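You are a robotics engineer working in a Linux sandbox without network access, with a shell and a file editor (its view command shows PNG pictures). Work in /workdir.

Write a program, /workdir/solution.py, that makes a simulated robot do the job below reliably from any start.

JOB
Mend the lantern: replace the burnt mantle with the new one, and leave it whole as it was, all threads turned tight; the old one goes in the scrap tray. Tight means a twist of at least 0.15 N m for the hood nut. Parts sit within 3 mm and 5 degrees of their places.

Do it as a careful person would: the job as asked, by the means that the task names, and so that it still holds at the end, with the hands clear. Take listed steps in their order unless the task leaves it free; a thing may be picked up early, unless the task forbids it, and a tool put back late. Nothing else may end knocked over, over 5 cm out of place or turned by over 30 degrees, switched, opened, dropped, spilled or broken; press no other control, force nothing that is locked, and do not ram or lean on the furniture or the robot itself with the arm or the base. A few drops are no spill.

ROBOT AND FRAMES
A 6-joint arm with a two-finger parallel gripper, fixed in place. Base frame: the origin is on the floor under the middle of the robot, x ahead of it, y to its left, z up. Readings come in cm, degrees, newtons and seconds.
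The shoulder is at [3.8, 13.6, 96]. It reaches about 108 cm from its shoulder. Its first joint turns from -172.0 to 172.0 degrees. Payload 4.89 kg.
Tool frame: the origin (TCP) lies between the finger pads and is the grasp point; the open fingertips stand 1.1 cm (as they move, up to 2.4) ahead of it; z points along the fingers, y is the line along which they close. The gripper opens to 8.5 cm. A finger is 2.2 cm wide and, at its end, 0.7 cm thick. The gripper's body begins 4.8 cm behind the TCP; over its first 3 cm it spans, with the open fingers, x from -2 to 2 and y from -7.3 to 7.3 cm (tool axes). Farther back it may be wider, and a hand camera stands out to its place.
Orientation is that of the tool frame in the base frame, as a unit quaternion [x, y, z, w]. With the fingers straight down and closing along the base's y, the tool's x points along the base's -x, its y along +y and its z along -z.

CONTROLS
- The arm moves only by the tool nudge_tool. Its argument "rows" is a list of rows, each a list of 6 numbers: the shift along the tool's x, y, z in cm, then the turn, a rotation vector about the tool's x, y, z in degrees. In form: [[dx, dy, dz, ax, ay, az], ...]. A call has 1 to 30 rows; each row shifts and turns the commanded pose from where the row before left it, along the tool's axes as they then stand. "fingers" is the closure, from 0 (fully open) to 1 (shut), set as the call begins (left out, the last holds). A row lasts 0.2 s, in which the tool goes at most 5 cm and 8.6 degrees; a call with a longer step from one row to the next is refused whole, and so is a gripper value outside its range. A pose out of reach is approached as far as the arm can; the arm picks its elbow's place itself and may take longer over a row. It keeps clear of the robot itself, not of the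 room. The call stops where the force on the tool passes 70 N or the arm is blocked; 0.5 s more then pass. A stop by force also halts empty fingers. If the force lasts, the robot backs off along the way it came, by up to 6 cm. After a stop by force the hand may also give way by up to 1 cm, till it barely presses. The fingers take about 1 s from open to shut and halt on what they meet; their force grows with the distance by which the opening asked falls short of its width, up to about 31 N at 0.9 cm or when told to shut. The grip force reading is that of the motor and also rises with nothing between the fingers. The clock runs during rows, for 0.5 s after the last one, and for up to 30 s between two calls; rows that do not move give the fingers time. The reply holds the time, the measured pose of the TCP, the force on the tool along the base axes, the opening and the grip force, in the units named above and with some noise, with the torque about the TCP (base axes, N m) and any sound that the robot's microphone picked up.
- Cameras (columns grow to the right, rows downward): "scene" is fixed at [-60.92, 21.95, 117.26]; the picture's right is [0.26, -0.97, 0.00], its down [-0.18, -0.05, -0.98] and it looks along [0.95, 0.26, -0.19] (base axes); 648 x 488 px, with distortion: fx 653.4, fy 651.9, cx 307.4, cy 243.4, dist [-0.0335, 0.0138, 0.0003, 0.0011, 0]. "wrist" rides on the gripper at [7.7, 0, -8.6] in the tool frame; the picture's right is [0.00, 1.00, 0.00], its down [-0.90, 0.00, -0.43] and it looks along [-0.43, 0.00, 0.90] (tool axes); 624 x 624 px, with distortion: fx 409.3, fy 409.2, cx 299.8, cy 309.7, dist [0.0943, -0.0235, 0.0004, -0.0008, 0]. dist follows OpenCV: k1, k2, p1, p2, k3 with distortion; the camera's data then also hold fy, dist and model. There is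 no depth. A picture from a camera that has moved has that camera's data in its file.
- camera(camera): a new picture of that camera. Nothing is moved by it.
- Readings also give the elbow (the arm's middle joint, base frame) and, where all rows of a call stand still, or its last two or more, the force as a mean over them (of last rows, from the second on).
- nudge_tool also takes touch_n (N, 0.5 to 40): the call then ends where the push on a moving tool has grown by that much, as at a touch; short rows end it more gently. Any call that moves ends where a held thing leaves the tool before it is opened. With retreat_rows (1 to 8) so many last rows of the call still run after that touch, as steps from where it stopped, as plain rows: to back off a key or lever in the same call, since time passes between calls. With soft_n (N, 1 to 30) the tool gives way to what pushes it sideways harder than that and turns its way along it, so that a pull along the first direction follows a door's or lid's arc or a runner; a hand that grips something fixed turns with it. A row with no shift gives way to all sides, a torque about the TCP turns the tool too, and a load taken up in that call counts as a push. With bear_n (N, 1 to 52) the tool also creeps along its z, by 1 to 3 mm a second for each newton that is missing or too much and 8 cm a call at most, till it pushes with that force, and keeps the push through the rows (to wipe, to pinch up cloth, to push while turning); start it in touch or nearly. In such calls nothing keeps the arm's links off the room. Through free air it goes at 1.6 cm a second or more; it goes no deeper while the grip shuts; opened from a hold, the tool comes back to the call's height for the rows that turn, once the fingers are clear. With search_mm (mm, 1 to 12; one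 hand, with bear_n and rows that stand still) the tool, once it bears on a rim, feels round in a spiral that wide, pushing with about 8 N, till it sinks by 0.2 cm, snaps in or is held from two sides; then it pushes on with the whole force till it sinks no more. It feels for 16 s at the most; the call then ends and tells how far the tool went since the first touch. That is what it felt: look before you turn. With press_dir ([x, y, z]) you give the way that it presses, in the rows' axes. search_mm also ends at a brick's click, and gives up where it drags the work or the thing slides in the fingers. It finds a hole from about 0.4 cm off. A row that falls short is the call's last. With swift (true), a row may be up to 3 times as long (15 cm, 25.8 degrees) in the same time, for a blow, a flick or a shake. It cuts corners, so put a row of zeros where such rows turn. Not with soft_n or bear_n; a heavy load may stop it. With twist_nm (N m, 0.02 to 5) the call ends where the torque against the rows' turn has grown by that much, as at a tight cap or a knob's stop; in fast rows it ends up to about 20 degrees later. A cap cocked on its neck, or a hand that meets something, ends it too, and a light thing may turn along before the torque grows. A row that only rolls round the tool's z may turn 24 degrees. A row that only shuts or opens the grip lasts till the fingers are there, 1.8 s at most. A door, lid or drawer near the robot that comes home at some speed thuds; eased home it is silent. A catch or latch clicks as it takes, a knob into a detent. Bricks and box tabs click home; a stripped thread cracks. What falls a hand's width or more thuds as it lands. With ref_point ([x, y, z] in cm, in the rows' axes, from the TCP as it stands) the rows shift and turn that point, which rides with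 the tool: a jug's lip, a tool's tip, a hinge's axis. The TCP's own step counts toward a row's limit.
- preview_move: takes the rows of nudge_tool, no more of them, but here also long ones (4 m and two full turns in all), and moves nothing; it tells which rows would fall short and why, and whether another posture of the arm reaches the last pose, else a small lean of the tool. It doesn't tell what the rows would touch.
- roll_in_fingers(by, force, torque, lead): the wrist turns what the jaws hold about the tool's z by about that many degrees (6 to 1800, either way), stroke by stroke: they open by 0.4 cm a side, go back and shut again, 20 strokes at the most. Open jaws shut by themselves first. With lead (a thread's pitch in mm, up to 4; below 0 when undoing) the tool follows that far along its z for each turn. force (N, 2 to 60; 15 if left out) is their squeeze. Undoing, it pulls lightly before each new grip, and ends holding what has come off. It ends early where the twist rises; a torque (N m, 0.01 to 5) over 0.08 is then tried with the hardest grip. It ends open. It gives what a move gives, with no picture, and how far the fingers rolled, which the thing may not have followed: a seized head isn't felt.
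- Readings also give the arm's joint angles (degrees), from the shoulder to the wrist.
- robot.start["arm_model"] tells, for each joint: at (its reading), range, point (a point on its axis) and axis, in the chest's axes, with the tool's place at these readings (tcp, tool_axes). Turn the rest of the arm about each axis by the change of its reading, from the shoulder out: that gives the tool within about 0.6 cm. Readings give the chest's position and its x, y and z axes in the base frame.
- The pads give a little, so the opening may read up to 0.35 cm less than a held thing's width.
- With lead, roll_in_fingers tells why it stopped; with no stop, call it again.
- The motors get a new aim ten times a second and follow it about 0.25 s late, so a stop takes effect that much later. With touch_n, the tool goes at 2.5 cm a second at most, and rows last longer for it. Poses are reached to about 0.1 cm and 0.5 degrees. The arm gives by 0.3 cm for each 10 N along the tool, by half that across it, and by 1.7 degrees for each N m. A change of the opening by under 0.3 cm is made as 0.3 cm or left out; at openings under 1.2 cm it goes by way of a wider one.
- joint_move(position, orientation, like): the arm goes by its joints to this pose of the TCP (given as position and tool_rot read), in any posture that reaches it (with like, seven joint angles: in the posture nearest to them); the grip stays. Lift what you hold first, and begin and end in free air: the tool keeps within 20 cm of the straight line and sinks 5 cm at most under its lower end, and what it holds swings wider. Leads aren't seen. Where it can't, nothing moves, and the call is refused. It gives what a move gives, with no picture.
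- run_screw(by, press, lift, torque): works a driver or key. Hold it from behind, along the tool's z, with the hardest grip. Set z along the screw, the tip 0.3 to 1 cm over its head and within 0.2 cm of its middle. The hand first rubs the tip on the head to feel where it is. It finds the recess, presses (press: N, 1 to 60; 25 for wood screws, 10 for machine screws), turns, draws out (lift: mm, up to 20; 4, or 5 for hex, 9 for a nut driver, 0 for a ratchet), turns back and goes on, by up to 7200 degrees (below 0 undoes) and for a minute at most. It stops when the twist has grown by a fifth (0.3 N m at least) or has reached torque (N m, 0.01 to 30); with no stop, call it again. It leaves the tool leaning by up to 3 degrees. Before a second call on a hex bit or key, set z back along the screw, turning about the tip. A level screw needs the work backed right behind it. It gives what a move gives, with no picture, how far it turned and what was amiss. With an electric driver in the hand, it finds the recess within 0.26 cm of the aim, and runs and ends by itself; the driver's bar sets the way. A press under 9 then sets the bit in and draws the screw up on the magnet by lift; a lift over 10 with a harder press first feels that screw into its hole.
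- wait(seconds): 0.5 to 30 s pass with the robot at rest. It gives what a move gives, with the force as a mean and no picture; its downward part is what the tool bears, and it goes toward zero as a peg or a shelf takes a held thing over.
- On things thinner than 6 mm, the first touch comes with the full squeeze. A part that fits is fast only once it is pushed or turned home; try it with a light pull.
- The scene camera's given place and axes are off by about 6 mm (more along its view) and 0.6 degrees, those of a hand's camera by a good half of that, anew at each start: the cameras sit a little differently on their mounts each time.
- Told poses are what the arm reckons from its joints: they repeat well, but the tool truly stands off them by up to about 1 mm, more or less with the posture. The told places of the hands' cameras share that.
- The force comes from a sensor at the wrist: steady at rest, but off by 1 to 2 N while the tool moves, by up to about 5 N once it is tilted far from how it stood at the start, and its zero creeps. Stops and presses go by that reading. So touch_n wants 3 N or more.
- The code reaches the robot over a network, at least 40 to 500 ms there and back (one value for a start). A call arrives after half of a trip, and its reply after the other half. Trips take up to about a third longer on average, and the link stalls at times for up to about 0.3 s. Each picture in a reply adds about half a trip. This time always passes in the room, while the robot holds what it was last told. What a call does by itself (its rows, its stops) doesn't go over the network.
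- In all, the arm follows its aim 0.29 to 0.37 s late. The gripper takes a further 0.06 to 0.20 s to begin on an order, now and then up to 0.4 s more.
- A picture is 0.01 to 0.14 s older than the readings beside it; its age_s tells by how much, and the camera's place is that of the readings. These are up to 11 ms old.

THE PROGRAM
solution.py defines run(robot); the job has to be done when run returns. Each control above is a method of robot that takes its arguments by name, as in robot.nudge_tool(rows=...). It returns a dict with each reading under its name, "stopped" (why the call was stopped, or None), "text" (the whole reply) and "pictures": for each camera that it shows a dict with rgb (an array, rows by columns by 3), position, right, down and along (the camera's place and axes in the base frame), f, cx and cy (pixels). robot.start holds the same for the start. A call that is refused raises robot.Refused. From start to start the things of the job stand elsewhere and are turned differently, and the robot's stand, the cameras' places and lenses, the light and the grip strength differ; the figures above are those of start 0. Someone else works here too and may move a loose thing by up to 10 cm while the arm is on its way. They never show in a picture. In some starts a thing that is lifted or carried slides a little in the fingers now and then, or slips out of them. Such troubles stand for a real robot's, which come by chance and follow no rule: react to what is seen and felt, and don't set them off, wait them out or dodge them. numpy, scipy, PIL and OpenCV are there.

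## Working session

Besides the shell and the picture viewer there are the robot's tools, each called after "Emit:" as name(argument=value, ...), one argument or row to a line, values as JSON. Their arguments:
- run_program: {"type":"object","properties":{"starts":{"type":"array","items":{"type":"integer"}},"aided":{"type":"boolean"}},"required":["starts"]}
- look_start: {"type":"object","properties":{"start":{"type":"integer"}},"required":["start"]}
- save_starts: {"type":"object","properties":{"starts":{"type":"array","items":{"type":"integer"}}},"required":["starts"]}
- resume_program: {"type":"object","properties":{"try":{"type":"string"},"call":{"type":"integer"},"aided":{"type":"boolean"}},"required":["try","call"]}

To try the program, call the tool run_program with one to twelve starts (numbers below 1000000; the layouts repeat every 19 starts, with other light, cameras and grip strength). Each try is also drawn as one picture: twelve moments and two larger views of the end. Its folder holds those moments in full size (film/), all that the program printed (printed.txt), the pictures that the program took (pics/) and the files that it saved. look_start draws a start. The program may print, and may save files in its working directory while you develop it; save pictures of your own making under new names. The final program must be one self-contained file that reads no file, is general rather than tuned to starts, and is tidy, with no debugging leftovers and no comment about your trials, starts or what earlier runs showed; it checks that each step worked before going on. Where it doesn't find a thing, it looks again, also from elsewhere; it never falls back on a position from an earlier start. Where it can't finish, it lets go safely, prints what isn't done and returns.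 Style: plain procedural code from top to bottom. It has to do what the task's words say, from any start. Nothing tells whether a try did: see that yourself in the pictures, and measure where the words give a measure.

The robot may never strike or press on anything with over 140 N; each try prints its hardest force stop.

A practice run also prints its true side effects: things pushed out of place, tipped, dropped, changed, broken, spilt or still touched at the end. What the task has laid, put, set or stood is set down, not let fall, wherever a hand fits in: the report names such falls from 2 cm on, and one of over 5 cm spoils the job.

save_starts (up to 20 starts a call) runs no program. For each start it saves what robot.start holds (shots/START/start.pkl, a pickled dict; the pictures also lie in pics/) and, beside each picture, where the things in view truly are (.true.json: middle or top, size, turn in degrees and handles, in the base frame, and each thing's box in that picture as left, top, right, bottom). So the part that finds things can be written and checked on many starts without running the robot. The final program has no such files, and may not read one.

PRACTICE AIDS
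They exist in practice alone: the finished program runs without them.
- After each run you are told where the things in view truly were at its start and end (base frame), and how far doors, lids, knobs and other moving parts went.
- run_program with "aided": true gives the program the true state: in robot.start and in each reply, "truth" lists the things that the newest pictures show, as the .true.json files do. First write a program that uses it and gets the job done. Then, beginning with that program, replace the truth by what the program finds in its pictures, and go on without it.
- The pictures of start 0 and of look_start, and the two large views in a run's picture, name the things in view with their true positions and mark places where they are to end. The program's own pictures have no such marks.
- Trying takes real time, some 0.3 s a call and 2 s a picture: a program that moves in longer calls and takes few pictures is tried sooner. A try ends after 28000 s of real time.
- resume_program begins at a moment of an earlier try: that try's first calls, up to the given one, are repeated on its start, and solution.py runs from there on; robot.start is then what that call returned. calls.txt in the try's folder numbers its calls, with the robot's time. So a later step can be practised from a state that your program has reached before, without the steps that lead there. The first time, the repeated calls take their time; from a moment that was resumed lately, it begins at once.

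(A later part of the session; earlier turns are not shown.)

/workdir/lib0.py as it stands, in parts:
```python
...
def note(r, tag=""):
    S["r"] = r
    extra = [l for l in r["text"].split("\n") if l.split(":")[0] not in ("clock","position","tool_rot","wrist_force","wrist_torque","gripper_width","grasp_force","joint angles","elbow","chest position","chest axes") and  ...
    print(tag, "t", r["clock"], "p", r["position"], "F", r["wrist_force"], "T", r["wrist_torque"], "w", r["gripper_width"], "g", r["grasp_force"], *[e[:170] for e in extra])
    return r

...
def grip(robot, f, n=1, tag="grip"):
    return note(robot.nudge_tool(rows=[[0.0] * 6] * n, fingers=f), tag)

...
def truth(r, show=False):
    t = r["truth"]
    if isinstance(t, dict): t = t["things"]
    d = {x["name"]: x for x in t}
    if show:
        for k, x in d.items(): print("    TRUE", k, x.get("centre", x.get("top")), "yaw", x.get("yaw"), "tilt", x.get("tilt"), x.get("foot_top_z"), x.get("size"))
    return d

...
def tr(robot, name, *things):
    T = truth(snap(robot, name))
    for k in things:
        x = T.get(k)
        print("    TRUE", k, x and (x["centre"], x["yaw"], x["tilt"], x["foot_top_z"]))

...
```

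```bash
cd /workdir; grep -n "64[0-9]\.[0-9] s" runs/009_start2/calls.txt; cat lib0.py > solution.py; cat >> solution.py <<'E'

def run(robot):
    note(robot.start, "start")
    Z = [[0.0]*6]
    grip(robot, 0.58)
    note(robot.nudge_tool(rows=[[0,0,0,0,0,-22.5]]*7 + [[0,0,0.55,0,0,0]]), "back")
    grip(robot, 1, 3)
    note(robot.nudge_tool(rows=[[0,0,0.1,0,0,0]]*4 + Z*3), "press")
    for k in range(22):
        r = robot.nudge_tool(rows=[[0,0,0,0,0,2]])
        r2 = robot.nudge_tool(rows=Z*2)
        T = truth(r2)
        print("j", r["joint angles"][-1], "Tz", r["wrist_torque"][2], r2["wrist_torque"][2], "F", r2["mean force"], "w", r2["gripper_width"], "nut", T["hood nut"]["yaw"], "base", T["lantern base"]["yaw"], T["lantern base"]["centre"], [l for l in r["text"].split("\n") if "sound" in l or "heard" in l])
    grip(robot, 0.58)
    tr(robot, "x", "hood nut")
E
```

```text
291:291 642.0 s nudge_tool
292:292 642.3 s camera
293:293 644.1 s nudge_tool
294:294 645.9 s nudge_tool
295:295 647.6 s nudge_tool
296:296 649.3 s nudge_tool
```

Emit:
resume_program(
  try="009_start2",
  call=292,
  aided=true,
)

```text
start 2: the program ran to its end; ended at 708 s after 50 calls; force stops 0; side effects: none; picture: runs/010_start2/film.png
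truly, at the start (base frame, cm): new mantle middle [17.3, 79.6, 75.8], turned 156.0 degrees; glass globe middle [38.0, 73.5, 84.1], turned 0.0 degrees; heat cap middle [38.0, 73.5, 88.6], turned 0.0 degrees; lantern hood middle [38.0, 73.5, 90.3], turned 0.0 degrees; hood nut middle [38.0, 73.5, 92.8], turned 0.0 degrees; burnt mantle middle [38.0, 73.5, 83.6], turned 0.0 degrees; scrap top [60.0, 68.5, 73.9], turned 0.0 degrees
truly, at the end (base frame, cm): new mantle middle [38.1, 73.6, 83.6], turned 157.0 degrees; glass globe middle [38.0, 73.6, 84.1], turned -1.0 degrees; heat cap middle [38.0, 73.6, 88.6], turned -1.0 degrees; lantern hood middle [38.1, 73.6, 90.3], turned -1.0 degrees; hood nut middle [38.0, 73.5, 92.8], turned -38.0 degrees; burnt mantle middle [60.1, 68.6, 76.2], turned -1.0 degrees; scrap top [60.0, 68.5, 73.9], turned 0.0 degrees; lantern base middle [38.0, 73.5, 83.3], turned -1.0 degrees; mending board middle [38.0, 73.5, 72.7], turned 0.0 degrees; scrap tray middle [60.0, 68.5, 75.0], turned 0.0 degrees; lantern leaflet middle [53.4, 107.2, 85.3], turned -7.0 degrees
]
back t 646.5 p [38.02, 73.49, 94.63] F [-0.3, 0.2, 0.4] T [-0.02, -0.03, -0.01] w 3.56 g 0.1
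grip t 648.5 p [38.02, 73.49, 94.63] F [-0.3, 0.2, 0.4] T [-0.04, -0.06, 0.01] w 2.24 g 31.2 mean force: [-0.4, 0.29, 0.53]
press t 650.8 p [38.02, 73.49, 94.63] F [-1.0, -0.6, 8.3] T [-0.09, -0.03, 0.01] w 2.24 g 31.2 mean force: [-1.0, -0.35, 7.94]
j -8.7 Tz 0.11 -0.02 F [-0.23, -0.88, 7.41] w 2.24 nut -1.0 base 0.0 [38.0, 73.5, 83.3] []
j -6.7 Tz 0.11 0.08 F [-0.48, -0.38, 7.84] w 2.24 nut -3.0 base 0.0 [38.0, 73.5, 83.3] []
j -4.7 Tz 0.14 0.07 F [-0.87, 0.07, 7.3] w 2.24 nut -5.0 base 0.0 [38.0, 73.5, 83.3] []
j -2.9 Tz 0.14 0.08 F [-0.63, -0.03, 8.0] w 2.24 nut -7.0 base 0.0 [38.0, 73.5, 83.3] []
j -0.9 Tz 0.14 0.08 F [-0.74, 0.03, 7.6] w 2.24 nut -9.0 base 0.0 [38.0, 73.5, 83.3] []
j 0.9 Tz 0.16 0.08 F [-0.64, 0.12, 7.49] w 2.24 nut -11.0 base 0.0 [38.0, 73.5, 83.3] []
j 3.2 Tz 0.17 0.1 F [-0.63, -0.2, 7.69] w 2.24 nut -13.0 base 0.0 [38.0, 73.5, 83.3] []
j 5.0 Tz 0.18 0.13 F [-0.71, 0.8, 7.8] w 2.24 nut -15.0 base 0.0 [38.0, 73.5, 83.3] []
j 6.9 Tz 0.2 0.09 F [-0.73, -0.33, 7.73] w 2.24 nut -17.0 base 0.0 [38.0, 73.5, 83.3] []
j 9.2 Tz 0.22 0.14 F [-0.49, -0.25, 7.48] w 2.24 nut -19.0 base 0.0 [38.0, 73.5, 83.3] []
j 11.1 Tz 0.25 0.15 F [-0.37, 0.78, 8.07] w 2.24 nut -21.0 base 0.0 [38.0, 73.5, 83.3] []
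j 12.9 Tz 0.27 0.16 F [0.01, 1.12, 7.62] w 2.24 nut -22.0 base 0.0 [38.0, 73.5, 83.3] []
j 14.8 Tz 0.27 0.16 F [-0.65, 0.26, 7.02] w 2.24 nut -24.0 base 0.0 [38.0, 73.5, 83.3] []
j 16.9 Tz 0.31 0.16 F [-0.8, 0.38, 7.39] w 2.24 nut -26.0 base 0.0 [38.0, 73.5, 83.3] []
j 18.9 Tz 0.35 0.22 F [-0.16, 0.24, 7.38] w 2.24 nut -28.0 base -1.0 [38.0, 73.5, 83.3] []
j 20.6 Tz 0.34 0.18 F [-0.32, 0.72, 7.67] w 2.24 nut -29.0 base -1.0 [38.0, 73.5, 83.3] []
j 22.7 Tz 0.37 0.22 F [0.22, 0.17, 7.71] w 2.24 nut -31.0 base -1.0 [38.0, 73.5, 83.3] []
j 24.8 Tz 0.39 0.24 F [-0.26, 0.28, 7.77] w 2.24 nut -33.0 base -1.0 [38.0, 73.5, 83.3] []
j 26.6 Tz 0.43 0.28 F [-0.03, 0.26, 7.83] w 2.24 nut -35.0 base -1.0 [38.0, 73.5, 83.3] []
j 28.7 Tz 0.46 0.3 F [-0.41, 0.18, 7.15] w 2.24 nut -37.0 base -1.0 [38.0, 73.5, 83.3] []
j 30.7 Tz 0.41 0.25 F [0.3, 0.77, 5.79] w 2.28 nut -37.0 base -1.0 [38.0, 73.5, 83.3] []
j 32.9 Tz 0.39 0.26 F [0.11, 0.68, 5.71] w 2.28 nut -37.0 base -1.0 [38.0, 73.5, 83.3] []
grip t 707.1 p [37.98, 73.48, 94.56] F [0.2, 0.5, -0.2] T [-0.07, 0.03, 0.01] w 3.6 g 0.2 mean force: [0.25, 0.76, 0.01]
    TRUE hood nut ([38.0, 73.5, 92.8], -38.0, 0, [92.0, 93.6])
```

```bash
cd /workdir && cat > aided1.py <<'E'
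import numpy as np, cv2, pickle
from scipy.spatial.transform import Rotation as Rot

S = {"n": 0, "T": {}}
STILL = [0.0] * 6
STD = ("clock","position","tool_rot","wrist_force","wrist_torque","gripper_width","grasp_force","joint angles","elbow","chest position","chest axes","mean force")

def rot_of(r):
    return Rot.from_quat(r["tool_rot"]).as_matrix()

def down(yaw=0.0, pitch=0.0):
    return Rot.from_euler("ZY", [yaw, -pitch], degrees=True).as_matrix() @ np.diag([-1.0, 1.0, -1.0])

def call(robot, rows, **kw):
    r = robot.nudge_tool(rows=[[float(v) for v in row] for row in rows], **kw)
    for row in rows:
        S["p"] = S["p"] + S["R"] @ np.array(row[:3], float)
        S["R"] = S["R"] @ Rot.from_rotvec(row[3:], degrees=True).as_matrix()
    p, R = np.array(r["position"]), rot_of(r)
    if r["stopped"] or "out of reach" in r["text"]:
        S["p"], S["R"] = p, R
    S["r"] = r
    extra = [l[:150] for l in r["text"].split("\n") if l.split(":")[0] not in STD and not l.startswith("joints allow") and "as much as was asked" not in l and "torque grew" not in l]
    if extra: print("   !!", r["clock"], r["position"], r["gripper_width"], extra)
    return r

def move(robot, p=None, R=None, step=4.0, **kw):
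    p0, R0 = S["p"], S["R"]
    p = p0 if p is None else np.array(p, float)
    R = R0 if R is None else R
    rv = Rot.from_matrix(R0.T @ R).as_rotvec()
    n = int(max(1, np.ceil(np.linalg.norm(p - p0) / step), np.ceil(np.degrees(np.linalg.norm(rv)) / 8.0)))
    rows = [np.r_[(R0 @ Rot.from_rotvec(rv * i / n).as_matrix()).T @ (p - p0) / n, np.degrees(rv) / n] for i in range(n)]
    for k in range(0, n, 30):
        r = call(robot, rows[k:k + 30], **kw)
        if r["stopped"]: break
    return r

def settle(robot):
    for _ in range(3):
        p, R = S["p"], S["R"]
        e = p - S["r"]["position"]
        rv = Rot.from_matrix(rot_of(S["r"]).T @ R).as_rotvec(degrees=True)
        if np.linalg.norm(e[:2]) < 0.06 and abs(e[2]) < 0.1 and np.linalg.norm(rv) < 0.4: break
        call(robot, [np.r_[R.T @ e, rv] * 0.8])
        S["p"], S["R"] = p, R

def jaws(robot, w):
    return call(robot, [STILL], fingers=float(np.clip(1 - w / 8.5, 0, 1)))["gripper_width"]

def roll(robot, a, **kw):
    n = int(np.ceil(abs(a) / 23))
    return call(robot, [[0, 0, 0, 0, 0, a / n]] * n, **kw) if n else S["r"]

def snap(robot, tag, cam="wrist"):
    r = robot.camera(camera=cam)
    pic = dict(r["pictures"][cam]); pic["reply"] = {k: v for k, v in r.items() if k != "pictures"}
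    pic["rgb"] = cv2.imencode(".png", pic["rgb"])[1]
    S["n"] += 1
    pickle.dump(pic, open("%03d_%s.pkl" % (S["n"], tag), "wb"))
    see(r)
    return r

def see(r):
    t = r["truth"]
    t = t["things"] if isinstance(t, dict) else t
    S["seen"] = [x["name"] for x in t]
    for x in t:
        if "centre" in x:
            o = S["T"].get(x["name"])
            if o and x["name"] != S.get("held") and np.linalg.norm(np.subtract(o["centre"], x["centre"])) > 0.75:
                print("   ** MOVED", r["clock"], x["name"], o["centre"], "->", x["centre"], "tilt", x["tilt"])
            S["T"][x["name"]] = x

def where(name):
    return np.array(S["T"][name]["centre"])

def inhand(robot, name, tag):
    r = snap(robot, tag)
    x = S["T"][name]
    off = rot_of(r).T @ (where(name) - r["position"])
    print("  ", tag, r["clock"], "off", off.round(2), "tilt", x["tilt"], "w", r["gripper_width"], "" if name in S["seen"] else "UNSEEN")
    if r["gripper_width"] < PART[name]["w"] - 0.22 or np.linalg.norm(off) > 7:
        print("   ** LOST", name, x); snap(robot, "lost_scene", "scene")
        p = S["p"].copy(); p[2] = 100; move(robot, p); jaws(robot, 8.5); snap(robot, "lost"); print(S["T"][name])
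        raise RuntimeError("lost")
    return off

PART = {"hood nut": dict(h=1.6, seat=18.5, tcp=2.6, w=2.24, ask=0, open=4.5),
        "lantern hood": dict(h=3.4, seat=15.1, tcp=4.4, w=4.09, ask=0, open=6.5),
        "heat cap": dict(h=2.3, seat=14.0, tcp=3.6, w=2.81, ask=0, open=5.0),
        "glass globe": dict(h=8.0, seat=6.6, tcp=8.45, w=5.81, ask=5.3, open=8.5),
        "new mantle": dict(h=4.7, seat=7.8, tcp=6.55, w=1.91, ask=1.4, open=4.5),
        "burnt mantle": dict(h=4.7, seat=7.8, tcp=6.55, w=2.84, ask=2.4, open=5.5)}
B = 73.5

def touch_down(robot, depth):
    return move(robot, S["p"] - [0, 0, depth], step=0.12, touch_n=4)

def main(robot):
    r = robot.start
    S["p"], S["R"], S["r"] = np.array(r["position"]), rot_of(r), r
    see(r)
    L = where("hood nut")[:2]
    yaw = 70
    R = down(yaw)
    move(robot, [L[0] - 6, L[1] - 14, 108], R); snap(robot, "over")
    move(robot, [L[0] - 18, L[1] - 10, 106], R); snap(robot, "over")
    for a, z in ((70, 100), (-20, 98), (70, 97), (160, 98)):
        L = where("hood nut")[:2]
        move(robot, [*L, z], down(a)); snap(robot, "cal")
    move(robot, [*L, 97], R, fingers=1.0); jaws(robot, 0)
    r = touch_down(robot, 2.0); print("nut top touch", r["position"], r["stopped"] is not None)
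    move(robot, [*L, 97]); jaws(robot, 4.0)
    move(robot, [*L, 94.6], down(67.5)); settle(robot)
    roll(robot, 45 * np.floor((168 - S["r"]["joint angles"][-1]) / 45))
    S["held"] = "hood nut"
    for k in range(12):
        span = 45 * np.floor((168 + S["r"]["joint angles"][-1]) / 45)
        w = jaws(robot, 0)
        roll(robot, -span)
        r0 = call(robot, [[0, 0, -0.1 * span / 360, 0, 0, 0]] + [STILL] * 2)
        if k >= 5:
            r = call(robot, [[0, 0, -0.22, 0, 0, 0]] + [STILL] * 3)
            print("  pull", k, span, w, r["gripper_width"], r0["mean force"], r["mean force"], round(r["position"][2] - r0["position"][2], 2))
            if r["position"][2] - r0["position"][2] > 0.12: break
            call(robot, [[0, 0, 0.22, 0, 0, 0]])
        jaws(robot, 3.6); roll(robot, span)
    move(robot, [*L, 96.5], step=0.5, touch_n=5)
    roll(robot, -S["r"]["joint angles"][-1] - 15)
    R = down(yaw)
    obst = [(L, 6.4), (where("new mantle")[:2], 3), (L + [22, -5], 10)]
    spots = {}
    for name, rad in (("hood nut", 1.2), ("lantern hood", 5), ("heat cap", 3), ("glass globe", 3)):
        best = None
        for dx in np.arange(-38, 20, 1.0):
            for dy in np.arange(-11, 11.1, 1.0):
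                q = L + [dx, dy]
                if np.linalg.norm(q - [6, 0]) > 82: continue
                c = min(np.linalg.norm(q - o) - ro - rad for o, ro in obst)
                s = min(c, 6.5) - 0.05 * np.hypot(dx, dy)
                if best is None or s > best[0]: best = (s, q)
        spots[name] = best[1]; obst.append((best[1], rad))
    print({k: (v - L).tolist() for k, v in spots.items()}, where("new mantle")[:2] - L)
    for name in spots:
        P = PART[name]; n = name.split()[-1]
        S["held"] = name
        if name != "hood nut":
            L = where("lantern base")[:2]
            move(robot, [*L, 97], R, fingers=1 - P["open"] / 8.5); snap(robot, n + "_on")
            L = where("lantern base")[:2]
            move(robot, [*L, B + P["seat"] + P["tcp"]], R, step=1.5); settle(robot)
            jaws(robot, P["ask"]); inhand(robot, name, n + "_gripped")
        move(robot, [*L, 93.8 + P["tcp"]], R, step=2); inhand(robot, name, n + "_lifted")
        move(robot, [*spots[name], 93.8 + P["tcp"]], R)
        move(robot, [*spots[name], B + P["tcp"] + 1.0], R); inhand(robot, name, n + "_carried")
        r = touch_down(robot, 2.0)
        jaws(robot, P["open"])
        move(robot, S["p"] + [0, 0, 6]); snap(robot, n + "_parked"); S["held"] = None
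        move(robot, [*spots[name], 97])
    name = "burnt mantle"; S["held"] = name
    move(robot, [*L, 97], R, fingers=0.35); snap(robot, "burnt_on")
    L = where("lantern base")[:2]
    RT = down(60, 33); a = RT[:, 2]; G = np.array([*L, 83.9]) - 1.2 * a
    move(robot, G - 9 * a + [0, 0, 6], RT); move(robot, G - 6 * a); snap(robot, "burnt_near")
    move(robot, G, step=1, touch_n=6); jaws(robot, PART[name]["ask"]); inhand(robot, name, "burnt_gripped")
    move(robot, G + [0, 0, 12.8], step=1.5); inhand(robot, name, "burnt_lifted")
    Q = where("scrap tray"); Q[2] = 76.5; Q = Q - 1.2 * a
    move(robot, [Q[0], Q[1], S["p"][2]]); move(robot, Q + [0, 0, 1]); inhand(robot, name, "burnt_carried")
    touch_down(robot, 2.0); jaws(robot, 5.5)
    move(robot, S["p"] - 5 * a); move(robot, S["p"] + [0, 0, 16]); snap(robot, "burnt_parked"); S["held"] = None
    for name in ("new mantle", "glass globe", "heat cap", "lantern hood", "hood nut"):
        P = PART[name]; n = name.split()[-1]
        move(robot, [*L, 98], R, fingers=1 - P["open"] / 8.5); snap(robot, n + "_target")
        for _ in range(2):
            q = where(name)[:2]
            move(robot, [*q, 98], R)
            move(robot, [*q, B + P["tcp"] + 6]); snap(robot, n + "_before")
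            if np.linalg.norm(where(name)[:2] - q) < 0.5: break
        q = where(name)[:2]
        move(robot, [*q, B + P["tcp"]], step=1.5); settle(robot); S["held"] = name
        jaws(robot, P["ask"]); inhand(robot, name, n + "_picked")
        move(robot, [*q, 93.8 + P["tcp"]]); inhand(robot, name, n + "_raised")
        L = where("lantern base")[:2]
        move(robot, [*L, 93.8 + P["tcp"]]); off = inhand(robot, name, n + "_over")
        L = where("lantern base")[:2]
        move(robot, [*(L - (R @ off)[:2]), 93.8 + P["tcp"]]); settle(robot)
        r = move(robot, S["p"] - [0, 0, 1.6], step=0.15, touch_n=3)
        zs = B + P["seat"] + P["tcp"]
        if name == "hood nut":
            print("nut at", r["position"], r["wrist_force"]); break
        if r["stopped"]: print("   ** STUCK", name, r["position"], r["wrist_force"]); raise RuntimeError("stuck")
        r = move(robot, [*S["p"][:2], max(zs + 0.9, 88.45)], step=0.6, touch_n=4)
        if name != "new mantle": r = touch_down(robot, 1.5)
        print("   seated", name, round(r["position"][2] - zs, 2))
        jaws(robot, P["open"]); move(robot, [*L, 97]); snap(robot, n + "_placed"); S["held"] = None
    call(robot, [[0, 0, 0.06, 0, 0, 0]])
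    for k in range(14):
        span = 45 * np.floor((168 - S["r"]["joint angles"][-1]) / 45)
        r = roll(robot, span, twist_nm=0.09)
        print("  on", span, r["joint angles"][-1], r["wrist_torque"][2], r["wrist_force"], r["gripper_width"], r["stopped"] is not None)
        if r["stopped"]: break
        jaws(robot, 3.6); call(robot, [[0, 0, 0.1 * span / 360, 0, 0, 0]])
        roll(robot, -45 * np.floor((168 + S["r"]["joint angles"][-1]) / 45)); jaws(robot, 0)
    jaws(robot, 3.6)
    if S["r"]["joint angles"][-1] > 60: roll(robot, -135)
    jaws(robot, 0); call(robot, [[0, 0, 0.1, 0, 0, 0]] * 4)
    ts = []
    for k in range(25):
        r = roll(robot, 3); ts.append(r["wrist_torque"][2])
        if ts[-1] > 0.29: break
    print("tight", ts, r["gripper_width"])
    jaws(robot, 4.5); move(robot, [*L, 100]); snap(robot, "end")

def run(robot):
    try:
        main(robot)
    except RuntimeError as e:
        print("ENDED", e)
E
cp aided1.py solution.py
```

```text
(no output)
```

Emit:
run_program(
  starts=[0,3],
  aided=true,
)

```text
start 0: the program crashed; ended at 112 s after 59 calls; force stops 0; side effects: ln nut is still touched; picture: runs/011_start0/film.png
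truly, at the start (base frame, cm): new mantle middle [34.4, 69.2, 75.8], turned -99.0 degrees; glass globe middle [48.0, 68.5, 84.1], turned 0.0 degrees; heat cap middle [48.0, 68.5, 88.6], turned 0.0 degrees; lantern hood middle [48.0, 68.5, 90.3], turned 0.0 degrees; hood nut middle [48.0, 68.5, 92.8], turned 0.0 degrees; burnt mantle middle [48.0, 68.5, 83.6], turned 0.0 degrees
truly, at the end (base frame, cm): new mantle middle [34.4, 69.2, 75.8], turned -99.0 degrees; glass globe middle [48.0, 68.5, 84.1], turned 0.0 degrees; heat cap middle [48.0, 68.5, 88.6], turned 0.0 degrees; lantern hood middle [48.0, 68.5, 90.3], turned 0.0 degrees; hood nut middle [48.0, 68.5, 94.6], turned -87.0 degrees; burnt mantle middle [48.0, 68.5, 83.6], turned 0.0 degrees; scrap top [70.0, 63.5, 73.9], turned 0.0 degrees; lantern base middle [48.0, 68.5, 83.3], turned 0.0 degrees; mending board middle [48.0, 68.5, 72.7], turned 0.0 degrees; scrap tray middle [70.0, 63.5, 75.0], turned 0.0 degrees; lantern leaflet middle [70.5, 99.7, 85.3], turned -7.0 degrees
nut top touch [47.99, 68.47, 95.97] True
  pull 5 315.0 2.2 2.2 [-0.01, 0.77, 0.55] [-0.16, 0.43, -4.99] 0.0
  pull 6 315.0 2.2 2.2 [0.15, 0.15, 0.49] [0.07, 0.13, -0.62] 0.19
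{'hood nut': [-10.0, -10.0], 'lantern hood': [-23.0, -11.0], 'heat cap': [-22.0, 10.0], 'glass globe': [-32.0, 1.0]} [-13.6   0.7]
Traceback (most recent call last):
  File "solution.py", line 217, in run
    main(robot)
    ~~~~^^^^^^^
  File "solution.py", line 154, in main
    move(robot, [*L, 93.8 + P["tcp"]], R, step=2); inhand(robot, name, n + "_lifted")
                                                   ~~~~~~^^^^^^^^^^^^^^^^^^^^^^^^^^^^
  File "solution.py", line 81, in inhand
    off = rot_of(r).T @ (where(name) - r["position"])
          ~~~~~~^^^
  File "solution.py", line 9, in rot_of
    return Rot.from_quat(r["tool_rot"]).as_matrix()
                         ~^^^^^^^^^^^^
KeyError: 'tool_rot'

start 3: the program crashed; ended at 146 s after 73 calls; force stops 0; side effects: ln nut is still touched; picture: runs/011_start3/film.png
truly, at the start (base frame, cm): new mantle middle [22.7, 68.8, 75.8], turned -89.0 degrees; glass globe middle [43.0, 78.5, 84.1], turned 0.0 degrees; lantern hood middle [43.0, 78.5, 90.3], turned 0.0 degrees; hood nut middle [43.0, 78.5, 92.8], turned 0.0 degrees; burnt mantle middle [43.0, 78.5, 83.6], turned 0.0 degrees; scrap top [65.0, 73.5, 73.9], turned 0.0 degrees
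truly, at the end (base frame, cm): new mantle middle [22.7, 68.8, 75.8], turned -89.0 degrees; glass globe middle [43.0, 78.5, 84.1], turned 0.0 degrees; lantern hood middle [43.0, 78.5, 90.3], turned 0.0 degrees; hood nut middle [43.0, 78.6, 94.5], turned 138.0 degrees; burnt mantle middle [43.0, 78.5, 83.6], turned 0.0 degrees; scrap top [65.0, 73.5, 73.9], turned 0.0 degrees; lantern base middle [43.0, 78.5, 83.3], turned 0.0 degrees; mending board middle [43.0, 78.5, 72.7], turned 0.0 degrees; scrap tray middle [65.0, 73.5, 75.0], turned 0.0 degrees; lantern leaflet middle [62.8, 113.5, 85.3], turned -7.0 degrees
nut top touch [42.97, 78.5, 95.96] True
  pull 5 270.0 2.19 2.19 [0.64, 0.37, 0.29] [0.19, -0.37, -4.95] 0.0
  pull 6 270.0 2.19 2.19 [-0.03, 0.17, 1.27] [-0.34, -0.56, -3.78] 0.0
  pull 7 270.0 2.19 2.19 [-0.23, -0.05, 0.6] [-0.62, -0.97, -4.17] 0.0
  pull 8 270.0 2.19 2.19 [-0.71, 0.54, -0.28] [-0.62, -0.14, -0.21] 0.27
{'hood nut': [-9.0, -11.0], 'lantern hood': [-28.0, 3.0], 'heat cap': [-33.0, -11.0], 'glass globe': [-15.0, 0.0]} [-20.3  -9.7]
Traceback (most recent call last):
  File "solution.py", line 217, in run
    main(robot)
    ~~~~^^^^^^^
  File "solution.py", line 154, in main
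    move(robot, [*L, 93.8 + P["tcp"]], R, step=2); inhand(robot, name, n + "_lifted")
                                                   ~~~~~~^^^^^^^^^^^^^^^^^^^^^^^^^^^^
  File "solution.py", line 81, in inhand
    off = rot_of(r).T @ (where(name) - r["position"])
          ~~~~~~^^^
  File "solution.py", line 9, in rot_of
    return Rot.from_quat(r["tool_rot"]).as_matrix()
                         ~^^^^^^^^^^^^
KeyError: 'tool_rot'
```

```bash
cd /workdir && python3 - <<'E'
import pickle,glob
f=sorted(glob.glob('runs/011_start0/*.pkl'))[-1]
p=pickle.load(open(f,'rb')); print({k:v for k,v in p.items() if k not in('rgb','reply')}); print({k:str(v)[:200] for k,v in p['reply'].items()})
s=open('aided1.py').read()
s=s.replace('''    r = robot.camera(camera=cam)
''','''    r = {**S["r"], **robot.camera(camera=cam)}
''')
open('aided1.py','w').write(s)
E
cp aided1.py solution.py
```

```text
{'position': array([ 45.38,  61.33, 104.99]), 'right': array([-9.395e-01,  3.427e-01, -6.000e-04]), 'down': array([0.3089, 0.8477, 0.4312]), 'along': array([ 0.1483,  0.4049, -0.9023]), 'f': 409.3, 'cx': 299.8, 'cy': 309.7, 'fy': 409.2, 'dist': array([ 0.0943, -0.0235,  0.0004, -0.0008,  0.    ]), 'model': 'radial', 'age_s': 0.054}
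{'stopped': 'None', 'text': 'taken', 'taken': '', 'truth': "[{'name': 'new mantle', 'centre': [34.4, 69.2, 75.8], 'size': [3.0, 2.9, 4.7], 'yaw': -99.0, 'tilt': 0, 'foot_top_z': [73.5, 78.2]}, {'name': 'glass globe', 'centre': [48.0, 68.5, 84.1], 'size': [5.8,"}
```

Emit:
run_program(
  starts=[0,3,8,11],
  aided=true,
)

```text
start 0: the program ran to its end; ended at 445 s after 288 calls; force stops 0; side effects: none; picture: runs/012_start0/film.png
truly, at the start (base frame, cm): new mantle middle [34.4, 69.2, 75.8], turned -99.0 degrees; glass globe middle [48.0, 68.5, 84.1], turned 0.0 degrees; heat cap middle [48.0, 68.5, 88.6], turned 0.0 degrees; lantern hood middle [48.0, 68.5, 90.3], turned 0.0 degrees; hood nut middle [48.0, 68.5, 92.8], turned 0.0 degrees; burnt mantle middle [48.0, 68.5, 83.6], turned 0.0 degrees
truly, at the end (base frame, cm): new mantle middle [48.0, 68.5, 83.6], turned -96.0 degrees; glass globe middle [48.0, 68.6, 84.1], turned -8.0 degrees; heat cap middle [48.0, 68.7, 88.6], turned 1.0 degrees; lantern hood middle [48.0, 68.7, 90.3], turned -2.0 degrees; hood nut middle [48.0, 68.6, 92.8], turned -117.0 degrees; burnt mantle middle [70.0, 63.4, 76.2], turned -1.0 degrees; scrap top [70.0, 63.5, 73.9], turned 0.0 degrees; lantern base middle [48.0, 68.6, 83.3], turned -1.0 degrees; mending board middle [48.0, 68.5, 72.7], turned 0.0 degrees; scrap tray middle [70.0, 63.5, 75.0], turned 0.0 degrees; lantern leaflet middle [70.5, 99.7, 85.3], turned -7.0 degrees
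ull 6 315.0 2.2 2.2 [0.1, 0.0, 0.56] [-0.16, -0.01, -0.87] 0.2
{'hood nut': [-10.0, -10.0], 'lantern hood': [-23.0, -11.0], 'heat cap': [-22.0, 10.0], 'glass globe': [-32.0, 1.0]} [-13.6   0.7]
   nut_lifted 114.7 off [-0.01 -0.01  1.9 ] tilt 0 w 2.2 
   nut_carried 118.2 off [-0.04  0.    1.83] tilt 0 w 2.2 
   hood_gripped 130.7 off [0.08 0.04 2.67] tilt 0 w 4.04 
   hood_lifted 132.3 off [0.09 0.05 2.65] tilt 0 w 4.04 
   hood_carried 136.5 off [0.03 0.01 2.64] tilt 0 w 4.04 
   cap_gripped 150.3 off [-0.    0.03  2.49] tilt 0 w 2.6 
   cap_lifted 152.1 off [-0.   -0.03  2.48] tilt 0 w 2.6 
   cap_carried 156.3 off [0.01 0.06 2.48] tilt 0 w 2.6 
   globe_gripped 170.5 off [0.03 0.07 4.41] tilt 0 w 5.8 
   globe_lifted 172.8 off [0.03 0.03 4.46] tilt 0 w 5.8 
   globe_carried 177.3 off [0.07 0.02 4.47] tilt 0 w 5.76 
   burnt_gripped 196.1 off [ 0.15 -0.03  1.56] tilt 0 w 2.96 
   burnt_lifted 198.9 off [0.14 0.01 1.51] tilt 0 w 2.96 
   burnt_carried 202.9 off [0.1  0.08 1.49] tilt 0 w 2.96 
   mantle_picked 221.9 off [0.04 0.02 4.15] tilt 1 w 2.04 
   mantle_raised 224.1 off [ 0.05 -0.01  4.15] tilt 1 w 2.04 
   mantle_over 225.8 off [0.   0.04 4.2 ] tilt 1 w 2.04 
   seated new mantle 0.78
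   globe_picked 250.7 off [-0.06  0.    4.43] tilt 0 w 5.76 
   globe_raised 252.8 off [-0.06  0.05  4.42] tilt 0 w 5.76 
   globe_over 255.6 off [0.02 0.01 4.42] tilt 0 w 5.76 
   seated glass globe 0.08
   cap_picked 283.4 off [-0.07  0.02  2.4 ] tilt 0 w 2.6 
   cap_raised 285.6 off [-0.04  0.01  2.41] tilt 0 w 2.6 
   cap_over 287.9 off [0.03 0.03 2.5 ] tilt 0 w 2.6 
   seated heat cap 0.0
   hood_picked 309.7 off [0.07 0.06 2.8 ] tilt 0 w 4.04 
   hood_raised 311.9 off [ 0.02 -0.01  2.78] tilt 0 w 4.04 
   hood_over 314.2 off [ 0.04 -0.    2.82] tilt 0 w 4.04 
   seated lantern hood 0.09
   nut_picked 335.6 off [-0.03  0.02  1.87] tilt 0 w 2.2 
   nut_raised 337.8 off [0.06 0.08 1.9 ] tilt 0 w 2.2 
   nut_over 339.5 off [0.08 0.07 1.93] tilt 0 w 2.2 
nut at [48.03, 68.5, 95.25] [0.8, 0.4, -0.2]
  on 180.0 159.1 0.0 [-2.5, -2.8, -0.1] 2.2 False
  on 315.0 159.2 -0.01 [-2.4, -1.6, 0.0] 2.2 False
  on 315.0 159.4 0.0 [-1.9, -1.3, -0.1] 2.2 False
  on 315.0 159.1 -0.02 [-1.5, -0.8, -2.3] 2.2 False
  on 315.0 159.3 -0.01 [-2.2, -0.7, -0.2] 2.2 False
  on 315.0 159.1 0.01 [-1.9, 0.9, 0.0] 2.2 False
  on 315.0 159.0 -0.05 [-0.4, 2.4, -2.1] 2.2 False
  on 315.0 -64.9 -0.11 [0.2, -1.0, -0.2] 2.2 True
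tight [0.08, 0.1, 0.12, 0.12, 0.17, 0.2, 0.22, 0.23, 0.25, 0.31] 2.24

start 3: the program ran to its end; ended at 286 s after 169 calls; force stops 0; side effects: none; picture: runs/012_start3/film.png
truly, at the start (base frame, cm): new mantle middle [22.7, 68.8, 75.8], turned -89.0 degrees; glass globe middle [43.0, 78.5, 84.1], turned 0.0 degrees; lantern hood middle [43.0, 78.5, 90.3], turned 0.0 degrees; hood nut middle [43.0, 78.5, 92.8], turned 0.0 degrees; burnt mantle middle [43.0, 78.5, 83.6], turned 0.0 degrees; scrap top [65.0, 73.5, 73.9], turned 0.0 degrees
truly, at the end (base frame, cm): new mantle middle [32.7, 75.8, 74.9], turned -97.0 degrees; glass globe middle [28.0, 78.6, 77.5], turned 0.0 degrees; heat cap middle [10.0, 67.6, 74.6], turned 3.0 degrees; lantern hood middle [14.9, 81.7, 75.2], turned -4.0 degrees; hood nut middle [34.2, 67.5, 74.3], turned 138.0 degrees; burnt mantle middle [65.1, 73.6, 76.2], turned 0.0 degrees; scrap top [65.0, 73.5, 73.9], turned 0.0 degrees; lantern base middle [43.0, 78.5, 83.3], turned 0.0 degrees; mending board middle [43.0, 78.5, 72.7], turned 0.0 degrees; scrap tray middle [65.0, 73.5, 75.0], turned 0.0 degrees
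nut top touch [42.96, 78.48, 95.94] True
  pull 5 270.0 2.19 2.19 [-0.65, 0.19, 0.73] [-1.03, -0.51, -4.25] 0.0
  pull 6 270.0 2.19 2.19 [0.03, 0.04, 1.02] [-0.4, -0.61, -4.35] 0.0
  pull 7 270.0 2.19 2.19 [-0.54, -0.67, 1.04] [-0.96, -1.29, -4.07] 0.0
  pull 8 270.0 2.19 2.19 [-0.83, -0.06, 0.34] [-0.67, -0.12, -0.27] 0.25
{'hood nut': [-9.0, -11.0], 'lantern hood': [-28.0, 3.0], 'heat cap': [-33.0, -11.0], 'glass globe': [-15.0, 0.0]} [-20.3  -9.7]
   nut_lifted 148.1 off [-0.06  0.03  1.84] tilt 0 w 2.19 
   nut_carried 152.3 off [-0.09 -0.02  1.84] tilt 0 w 2.19 
   hood_gripped 167.0 off [-0.03 -0.03  2.64] tilt 0 w 4.05 
   hood_lifted 169.0 off [-0.07  0.02  2.67] tilt 0 w 4.05 
   hood_carried 173.9 off [-0.07  0.08  2.69] tilt 0 w 3.96 
   cap_gripped 192.5 off [-0.04  0.02  2.39] tilt 0 w 2.61 
   cap_lifted 194.7 off [-0.09  0.05  2.48] tilt 0 w 2.61 
   cap_carried 200.0 off [-0.09  0.06  2.41] tilt 0 w 2.61 
   globe_gripped 220.0 off [ 0.03 -0.01  4.44] tilt 0 w 5.79 
   globe_lifted 222.8 off [-0.01  0.    4.39] tilt 0 w 5.79 
   globe_carried 226.9 off [-0.02 -0.05  4.39] tilt 0 w 5.79 
   burnt_gripped 247.2 off [0.04 0.01 1.39] tilt 0 w 2.97 
   burnt_lifted 250.4 off [0.08 0.03 1.44] tilt 0 w 2.97 
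   burnt_carried 255.1 off [-0.01 -0.02  1.45] tilt 0 w 2.97 
   mantle_picked 276.4 off [-0.02 -0.01  4.18] tilt 1 w 1.95 
   mantle_raised 279.1 off [-0.02 -0.03  4.19] tilt 1 w 1.95 
   !! 281.4 [39.6, 76.89, 100.34] 1.44 ['heard: thud', 'stopped in row 6: the held thing left the tool; the commanded pose is now the measured one']
   mantle_over 281.4 off [ 3.38  6.06 25.45] tilt 90 w 1.44 
   ** LOST new mantle {'name': 'new mantle', 'centre': [32.7, 75.8, 74.9], 'size': [3.0, 2.9, 4.7], 'yaw': -97.0, 'tilt': 90, 'foot_top_z': [72.9, 77.0]}
{'name': 'new mantle', 'centre': [32.7, 75.8, 74.9], 'size': [3.0, 2.9, 4.7], 'yaw': -97.0, 'tilt': 90, 'foot_top_z': [72.9, 77.0]}
ENDED lost

start 8: the program ran to its end; ended at 293 s after 187 calls; force stops 0; side effects: none; picture: runs/012_start8/film.png
truly, at the start (base frame, cm): new mantle middle [31.1, 61.8, 75.8], turned 133.0 degrees; glass globe middle [43.0, 58.5, 84.1], turned 0.0 degrees; lantern hood middle [43.0, 58.5, 90.3], turned 0.0 degrees; hood nut middle [43.0, 58.5, 92.8], turned 0.0 degrees; burnt mantle middle [43.0, 58.5, 83.6], turned 0.0 degrees; scrap top [65.0, 53.5, 73.9], turned 0.0 degrees
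truly, at the end (base frame, cm): new mantle middle [42.9, 58.5, 83.6], turned 137.0 degrees; glass globe middle [43.0, 58.5, 84.1], turned -8.0 degrees; heat cap middle [21.0, 69.5, 74.6], turned 3.0 degrees; lantern hood middle [19.9, 51.5, 75.2], turned 0.0 degrees; hood nut middle [33.0, 48.5, 74.3], turned -87.0 degrees; burnt mantle middle [65.0, 53.4, 76.2], turned 0.0 degrees; scrap top [65.0, 53.5, 73.9], turned 0.0 degrees; lantern base middle [43.0, 58.5, 83.3], turned 0.0 degrees; mending board middle [43.0, 58.5, 72.7], turned 0.0 degrees
nut top touch [42.98, 58.45, 95.99] True
  pull 5 315.0 2.21 2.21 [0.61, 0.84, 1.5] [0.62, 0.82, -4.08] 0.0
  pull 6 315.0 2.21 2.21 [1.14, 0.83, 2.1] [0.15, 0.98, -0.2] 0.18
{'hood nut': [-10.0, -10.0], 'lantern hood': [-23.0, -7.0], 'heat cap': [-22.0, 11.0], 'glass globe': [-33.0, 4.0]} [-11.9   3.3]
   nut_lifted 118.4 off [0.02 0.03 1.8 ] tilt 0 w 2.21 
   nut_carried 122.1 off [0.04 0.   1.81] tilt 0 w 2.21 
   hood_gripped 135.3 off [0.04 0.01 2.75] tilt 0 w 4.04 
   hood_lifted 136.9 off [0.05 0.02 2.77] tilt 0 w 4.04 
   hood_carried 141.2 off [0.05 0.06 2.7 ] tilt 0 w 4.04 
   cap_gripped 154.8 off [ 0.03 -0.03  2.47] tilt 0 w 2.59 
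   cap_lifted 156.6 off [-0.05  0.04  2.9 ] tilt 0 w 2.59 
   cap_carried 160.9 off [0.03 0.   2.85] tilt 0 w 2.59 
   globe_gripped 174.7 off [-0.03  0.06  4.5 ] tilt 0 w 5.8 
   globe_lifted 177.1 off [-0.05  0.    4.48] tilt 0 w 5.8 
   globe_carried 181.8 off [-0.08  0.04  4.53] tilt 0 w 5.76 
   burnt_gripped 201.0 off [0.05 0.02 1.44] tilt 0 w 2.95 
   burnt_lifted 203.8 off [0.   0.08 1.44] tilt 0 w 2.95 
   burnt_carried 207.9 off [0.   0.03 1.46] tilt 0 w 2.95 
   mantle_picked 225.2 off [-0.04 -0.01  4.09] tilt 0 w 1.92 
   mantle_raised 227.4 off [-0.06 -0.01  4.1 ] tilt 0 w 1.92 
   mantle_over 229.3 off [-0.05 -0.05  4.13] tilt 0 w 1.92 
   seated new mantle 0.76
   globe_picked 253.1 off [0.01 0.06 4.37] tilt 0 w 5.76 
   globe_raised 255.3 off [0.04 0.03 4.42] tilt 0 w 5.76 
   globe_over 258.2 off [0.07 0.03 4.35] tilt 0 w 5.76 
   seated glass globe 0.51
   cap_picked 287.9 off [-0.02  0.04  2.47] tilt 0 w 2.56 
   ** LOST heat cap {'name': 'heat cap', 'centre': [21.0, 69.5, 74.6], 'size': [6.0, 6.0, 2.3], 'yaw': 3.0, 'tilt': 0, 'foot_top_z': [73.5, 75.8]}
   !! 292.4 [20.99, 69.35, 100.02] 8.47 ['heard: thud']
{'name': 'heat cap', 'centre': [21.0, 69.5, 74.6], 'size': [6.0, 6.0, 2.3], 'yaw': 3.0, 'tilt': 0, 'foot_top_z': [73.5, 75.8]}
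ENDED lost

start 11: the program ran to its end; ended at 268 s after 188 calls; force stops 0; side effects: none; picture: runs/012_start11/film.png
truly, at the start (base frame, cm): new mantle middle [17.7, 53.9, 75.8], turned -120.0 degrees; glass globe middle [43.0, 58.5, 84.1], turned 0.0 degrees; heat cap middle [43.0, 58.5, 88.6], turned 0.0 degrees; lantern hood middle [43.0, 58.5, 90.3], turned 0.0 degrees; hood nut middle [43.0, 58.5, 92.8], turned 0.0 degrees; burnt mantle middle [43.0, 58.5, 83.6], turned 0.0 degrees; scrap top [65.0, 53.5, 73.9], turned 0.0 degrees
truly, at the end (base frame, cm): new mantle middle [43.0, 58.5, 83.6], turned -131.0 degrees; glass globe middle [43.0, 58.5, 84.1], turned 0.0 degrees; heat cap middle [12.9, 65.4, 74.6], turned 3.0 degrees; lantern hood middle [28.0, 69.6, 75.2], turned 0.0 degrees; hood nut middle [28.9, 56.5, 74.3], turned -87.0 degrees; burnt mantle middle [65.0, 53.5, 76.2], turned -5.0 degrees; scrap top [65.0, 53.5, 73.9], turned 0.0 degrees; lantern base middle [43.0, 58.5, 83.3], turned 0.0 degrees; mending board middle [43.0, 58.5, 72.7], turned 0.0 degrees
nut top touch [43.04, 58.44, 95.97] True
  pull 5 315.0 2.2 2.2 [0.77, -0.31, 0.52] [0.52, -0.35, -4.96] 0.0
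  pull 6 315.0 2.2 2.2 [0.12, -0.32, 0.32] [0.01, -0.54, -0.5] 0.21
{'hood nut': [-14.0, -2.0], 'lantern hood': [-15.0, 11.0], 'heat cap': [-30.0, 7.0], 'glass globe': [-10.0, -11.0]} [-25.3  -4.6]
   nut_lifted 108.9 off [0.01 0.   1.77] tilt 0 w 2.2 
   nut_carried 112.2 off [0.12 0.04 1.76] tilt 0 w 2.2 
   hood_gripped 124.6 off [0.   0.04 2.69] tilt 0 w 4.05 
   hood_lifted 126.0 off [-0.04 -0.07  2.68] tilt 0 w 4.05 
   hood_carried 129.7 off [-0.01 -0.01  2.74] tilt 0 w 4.05 
   cap_gripped 142.6 off [-0.   -0.04  2.54] tilt 0 w 2.6 
   cap_lifted 144.2 off [-0.07  0.02  2.52] tilt 0 w 2.6 
   cap_carried 148.5 off [-0.06 -0.04  2.55] tilt 0 w 2.6 
   globe_gripped 164.7 off [-0.02 -0.06  4.45] tilt 0 w 5.8 
   globe_lifted 167.0 off [-0.04  0.01  4.48] tilt 0 w 5.8 
   globe_carried 170.3 off [-0.05 -0.05  4.43] tilt 0 w 5.8 
   burnt_gripped 187.3 off [0.11 0.   1.37] tilt 0 w 2.95 
   burnt_lifted 190.0 off [0.12 0.01 1.41] tilt 0 w 2.95 
   burnt_carried 193.7 off [0.12 0.01 1.42] tilt 0 w 2.92 
   mantle_picked 212.2 off [0.04 0.07 4.14] tilt 1 w 2.05 
   mantle_raised 214.2 off [-0.02  0.07  4.13] tilt 1 w 2.05 
   mantle_over 216.4 off [0.08 0.06 4.21] tilt 1 w 2.05 
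   seated new mantle 6.13
   globe_picked 234.8 off [ 0.02 -0.02  4.52] tilt 0 w 5.8 
   globe_raised 236.8 off [ 0.02 -0.02  4.47] tilt 0 w 5.8 
   globe_over 238.4 off [ 0.   -0.05  4.49] tilt 0 w 5.8 
   seated glass globe 0.07
   cap_picked 264.3 off [-0.05 -0.02  2.57] tilt 0 w 2.55 
   ** LOST heat cap {'name': 'heat cap', 'centre': [13.0, 65.5, 74.6], 'size': [6.0, 6.0, 2.3], 'yaw': 2.0, 'tilt': 0, 'foot_top_z': [73.5, 75.8]}
   !! 268.2 [12.92, 65.4, 100.03] 8.53 ['heard: thud']
{'name': 'heat cap', 'centre': [12.9, 65.4, 74.6], 'size': [6.0, 6.0, 2.3], 'yaw': 3.0, 'tilt': 0, 'foot_top_z': [73.5, 75.8]}
ENDED lost
```

```bash
cd /workdir && python3 - <<'E'
s=open('aided1.py').read()
s=s.replace('''    print("  ", tag, r["clock"], "off"''','''    o = S.setdefault("off", {}).get(name); S["off"][name] = off
    if x["tilt"] > 1 or (o is not None and not tag.endswith("picked") and np.linalg.norm(o - off) > 0.2): print("  ", tag, r["clock"], "was", o is not None and o.round(2), "off"''')
s=s.replace('w=2.81','w=2.56').replace('w=2.24','w=2.2').replace('w=4.09','w=3.98').replace('w=2.84','w=2.85')
s=s.replace('''            print("  pull", k''','''            if 0: print("  pull", k''')
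s=s.replace('''        print("  on", span''','''        if r["stopped"]: print("  on", k, span''')
s=s.replace('''; print("nut top touch", r["position"], r["stopped"] is not None)''','')
s=s.replace('''    print({k: (v - L)''','''    if 0: print({k: (v - L)''')
s=s.replace('''        r = move(robot, [*S["p"][:2], max(zs + 0.9, 88.45)], step=0.6, touch_n=4)
''','''        for _ in range(5):
            r = move(robot, [*S["p"][:2], max(zs + 0.9, 88.45)], step=0.6, touch_n=4)
            if not r["stopped"]: break
            r = call(robot, [STILL] * 3)
            print("   caught", name, r["position"], r["mean force"], L); inhand(robot, name, n + "_caught")
''')
s=s.replace('''        print("   seated", name''','''        if abs(r["position"][2] - zs - (0.78 if name == "new mantle" else 0)) > 0.2: print("   seated", name''')
s=s.replace('''print("   ** LOST", name, x); snap''','''print("   ** LOST", tag, name); call(robot, [STILL] * 10); snap''')
s=s.replace('''p[2] = 100; move(robot, p); jaws(robot, 8.5); snap(robot, "lost"); print(S["T"][name])''','''p[2] = 100; move(robot, p); snap(robot, "lost"); print(S["T"][name])
        q = where(name)
        if q[2] > 70 and np.linalg.norm(q[:2] - [6, 0]) < 86:
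            move(robot, [q[0], q[1], 99], down(70), fingers=0); snap(robot, "lost"); move(robot, [q[0], q[1], 99], down(160)); snap(robot, "lost"); print(S["T"][name])''')
open('aided1.py','w').write(s)
E
cp aided1.py solution.py
```

```text
(no output)
```

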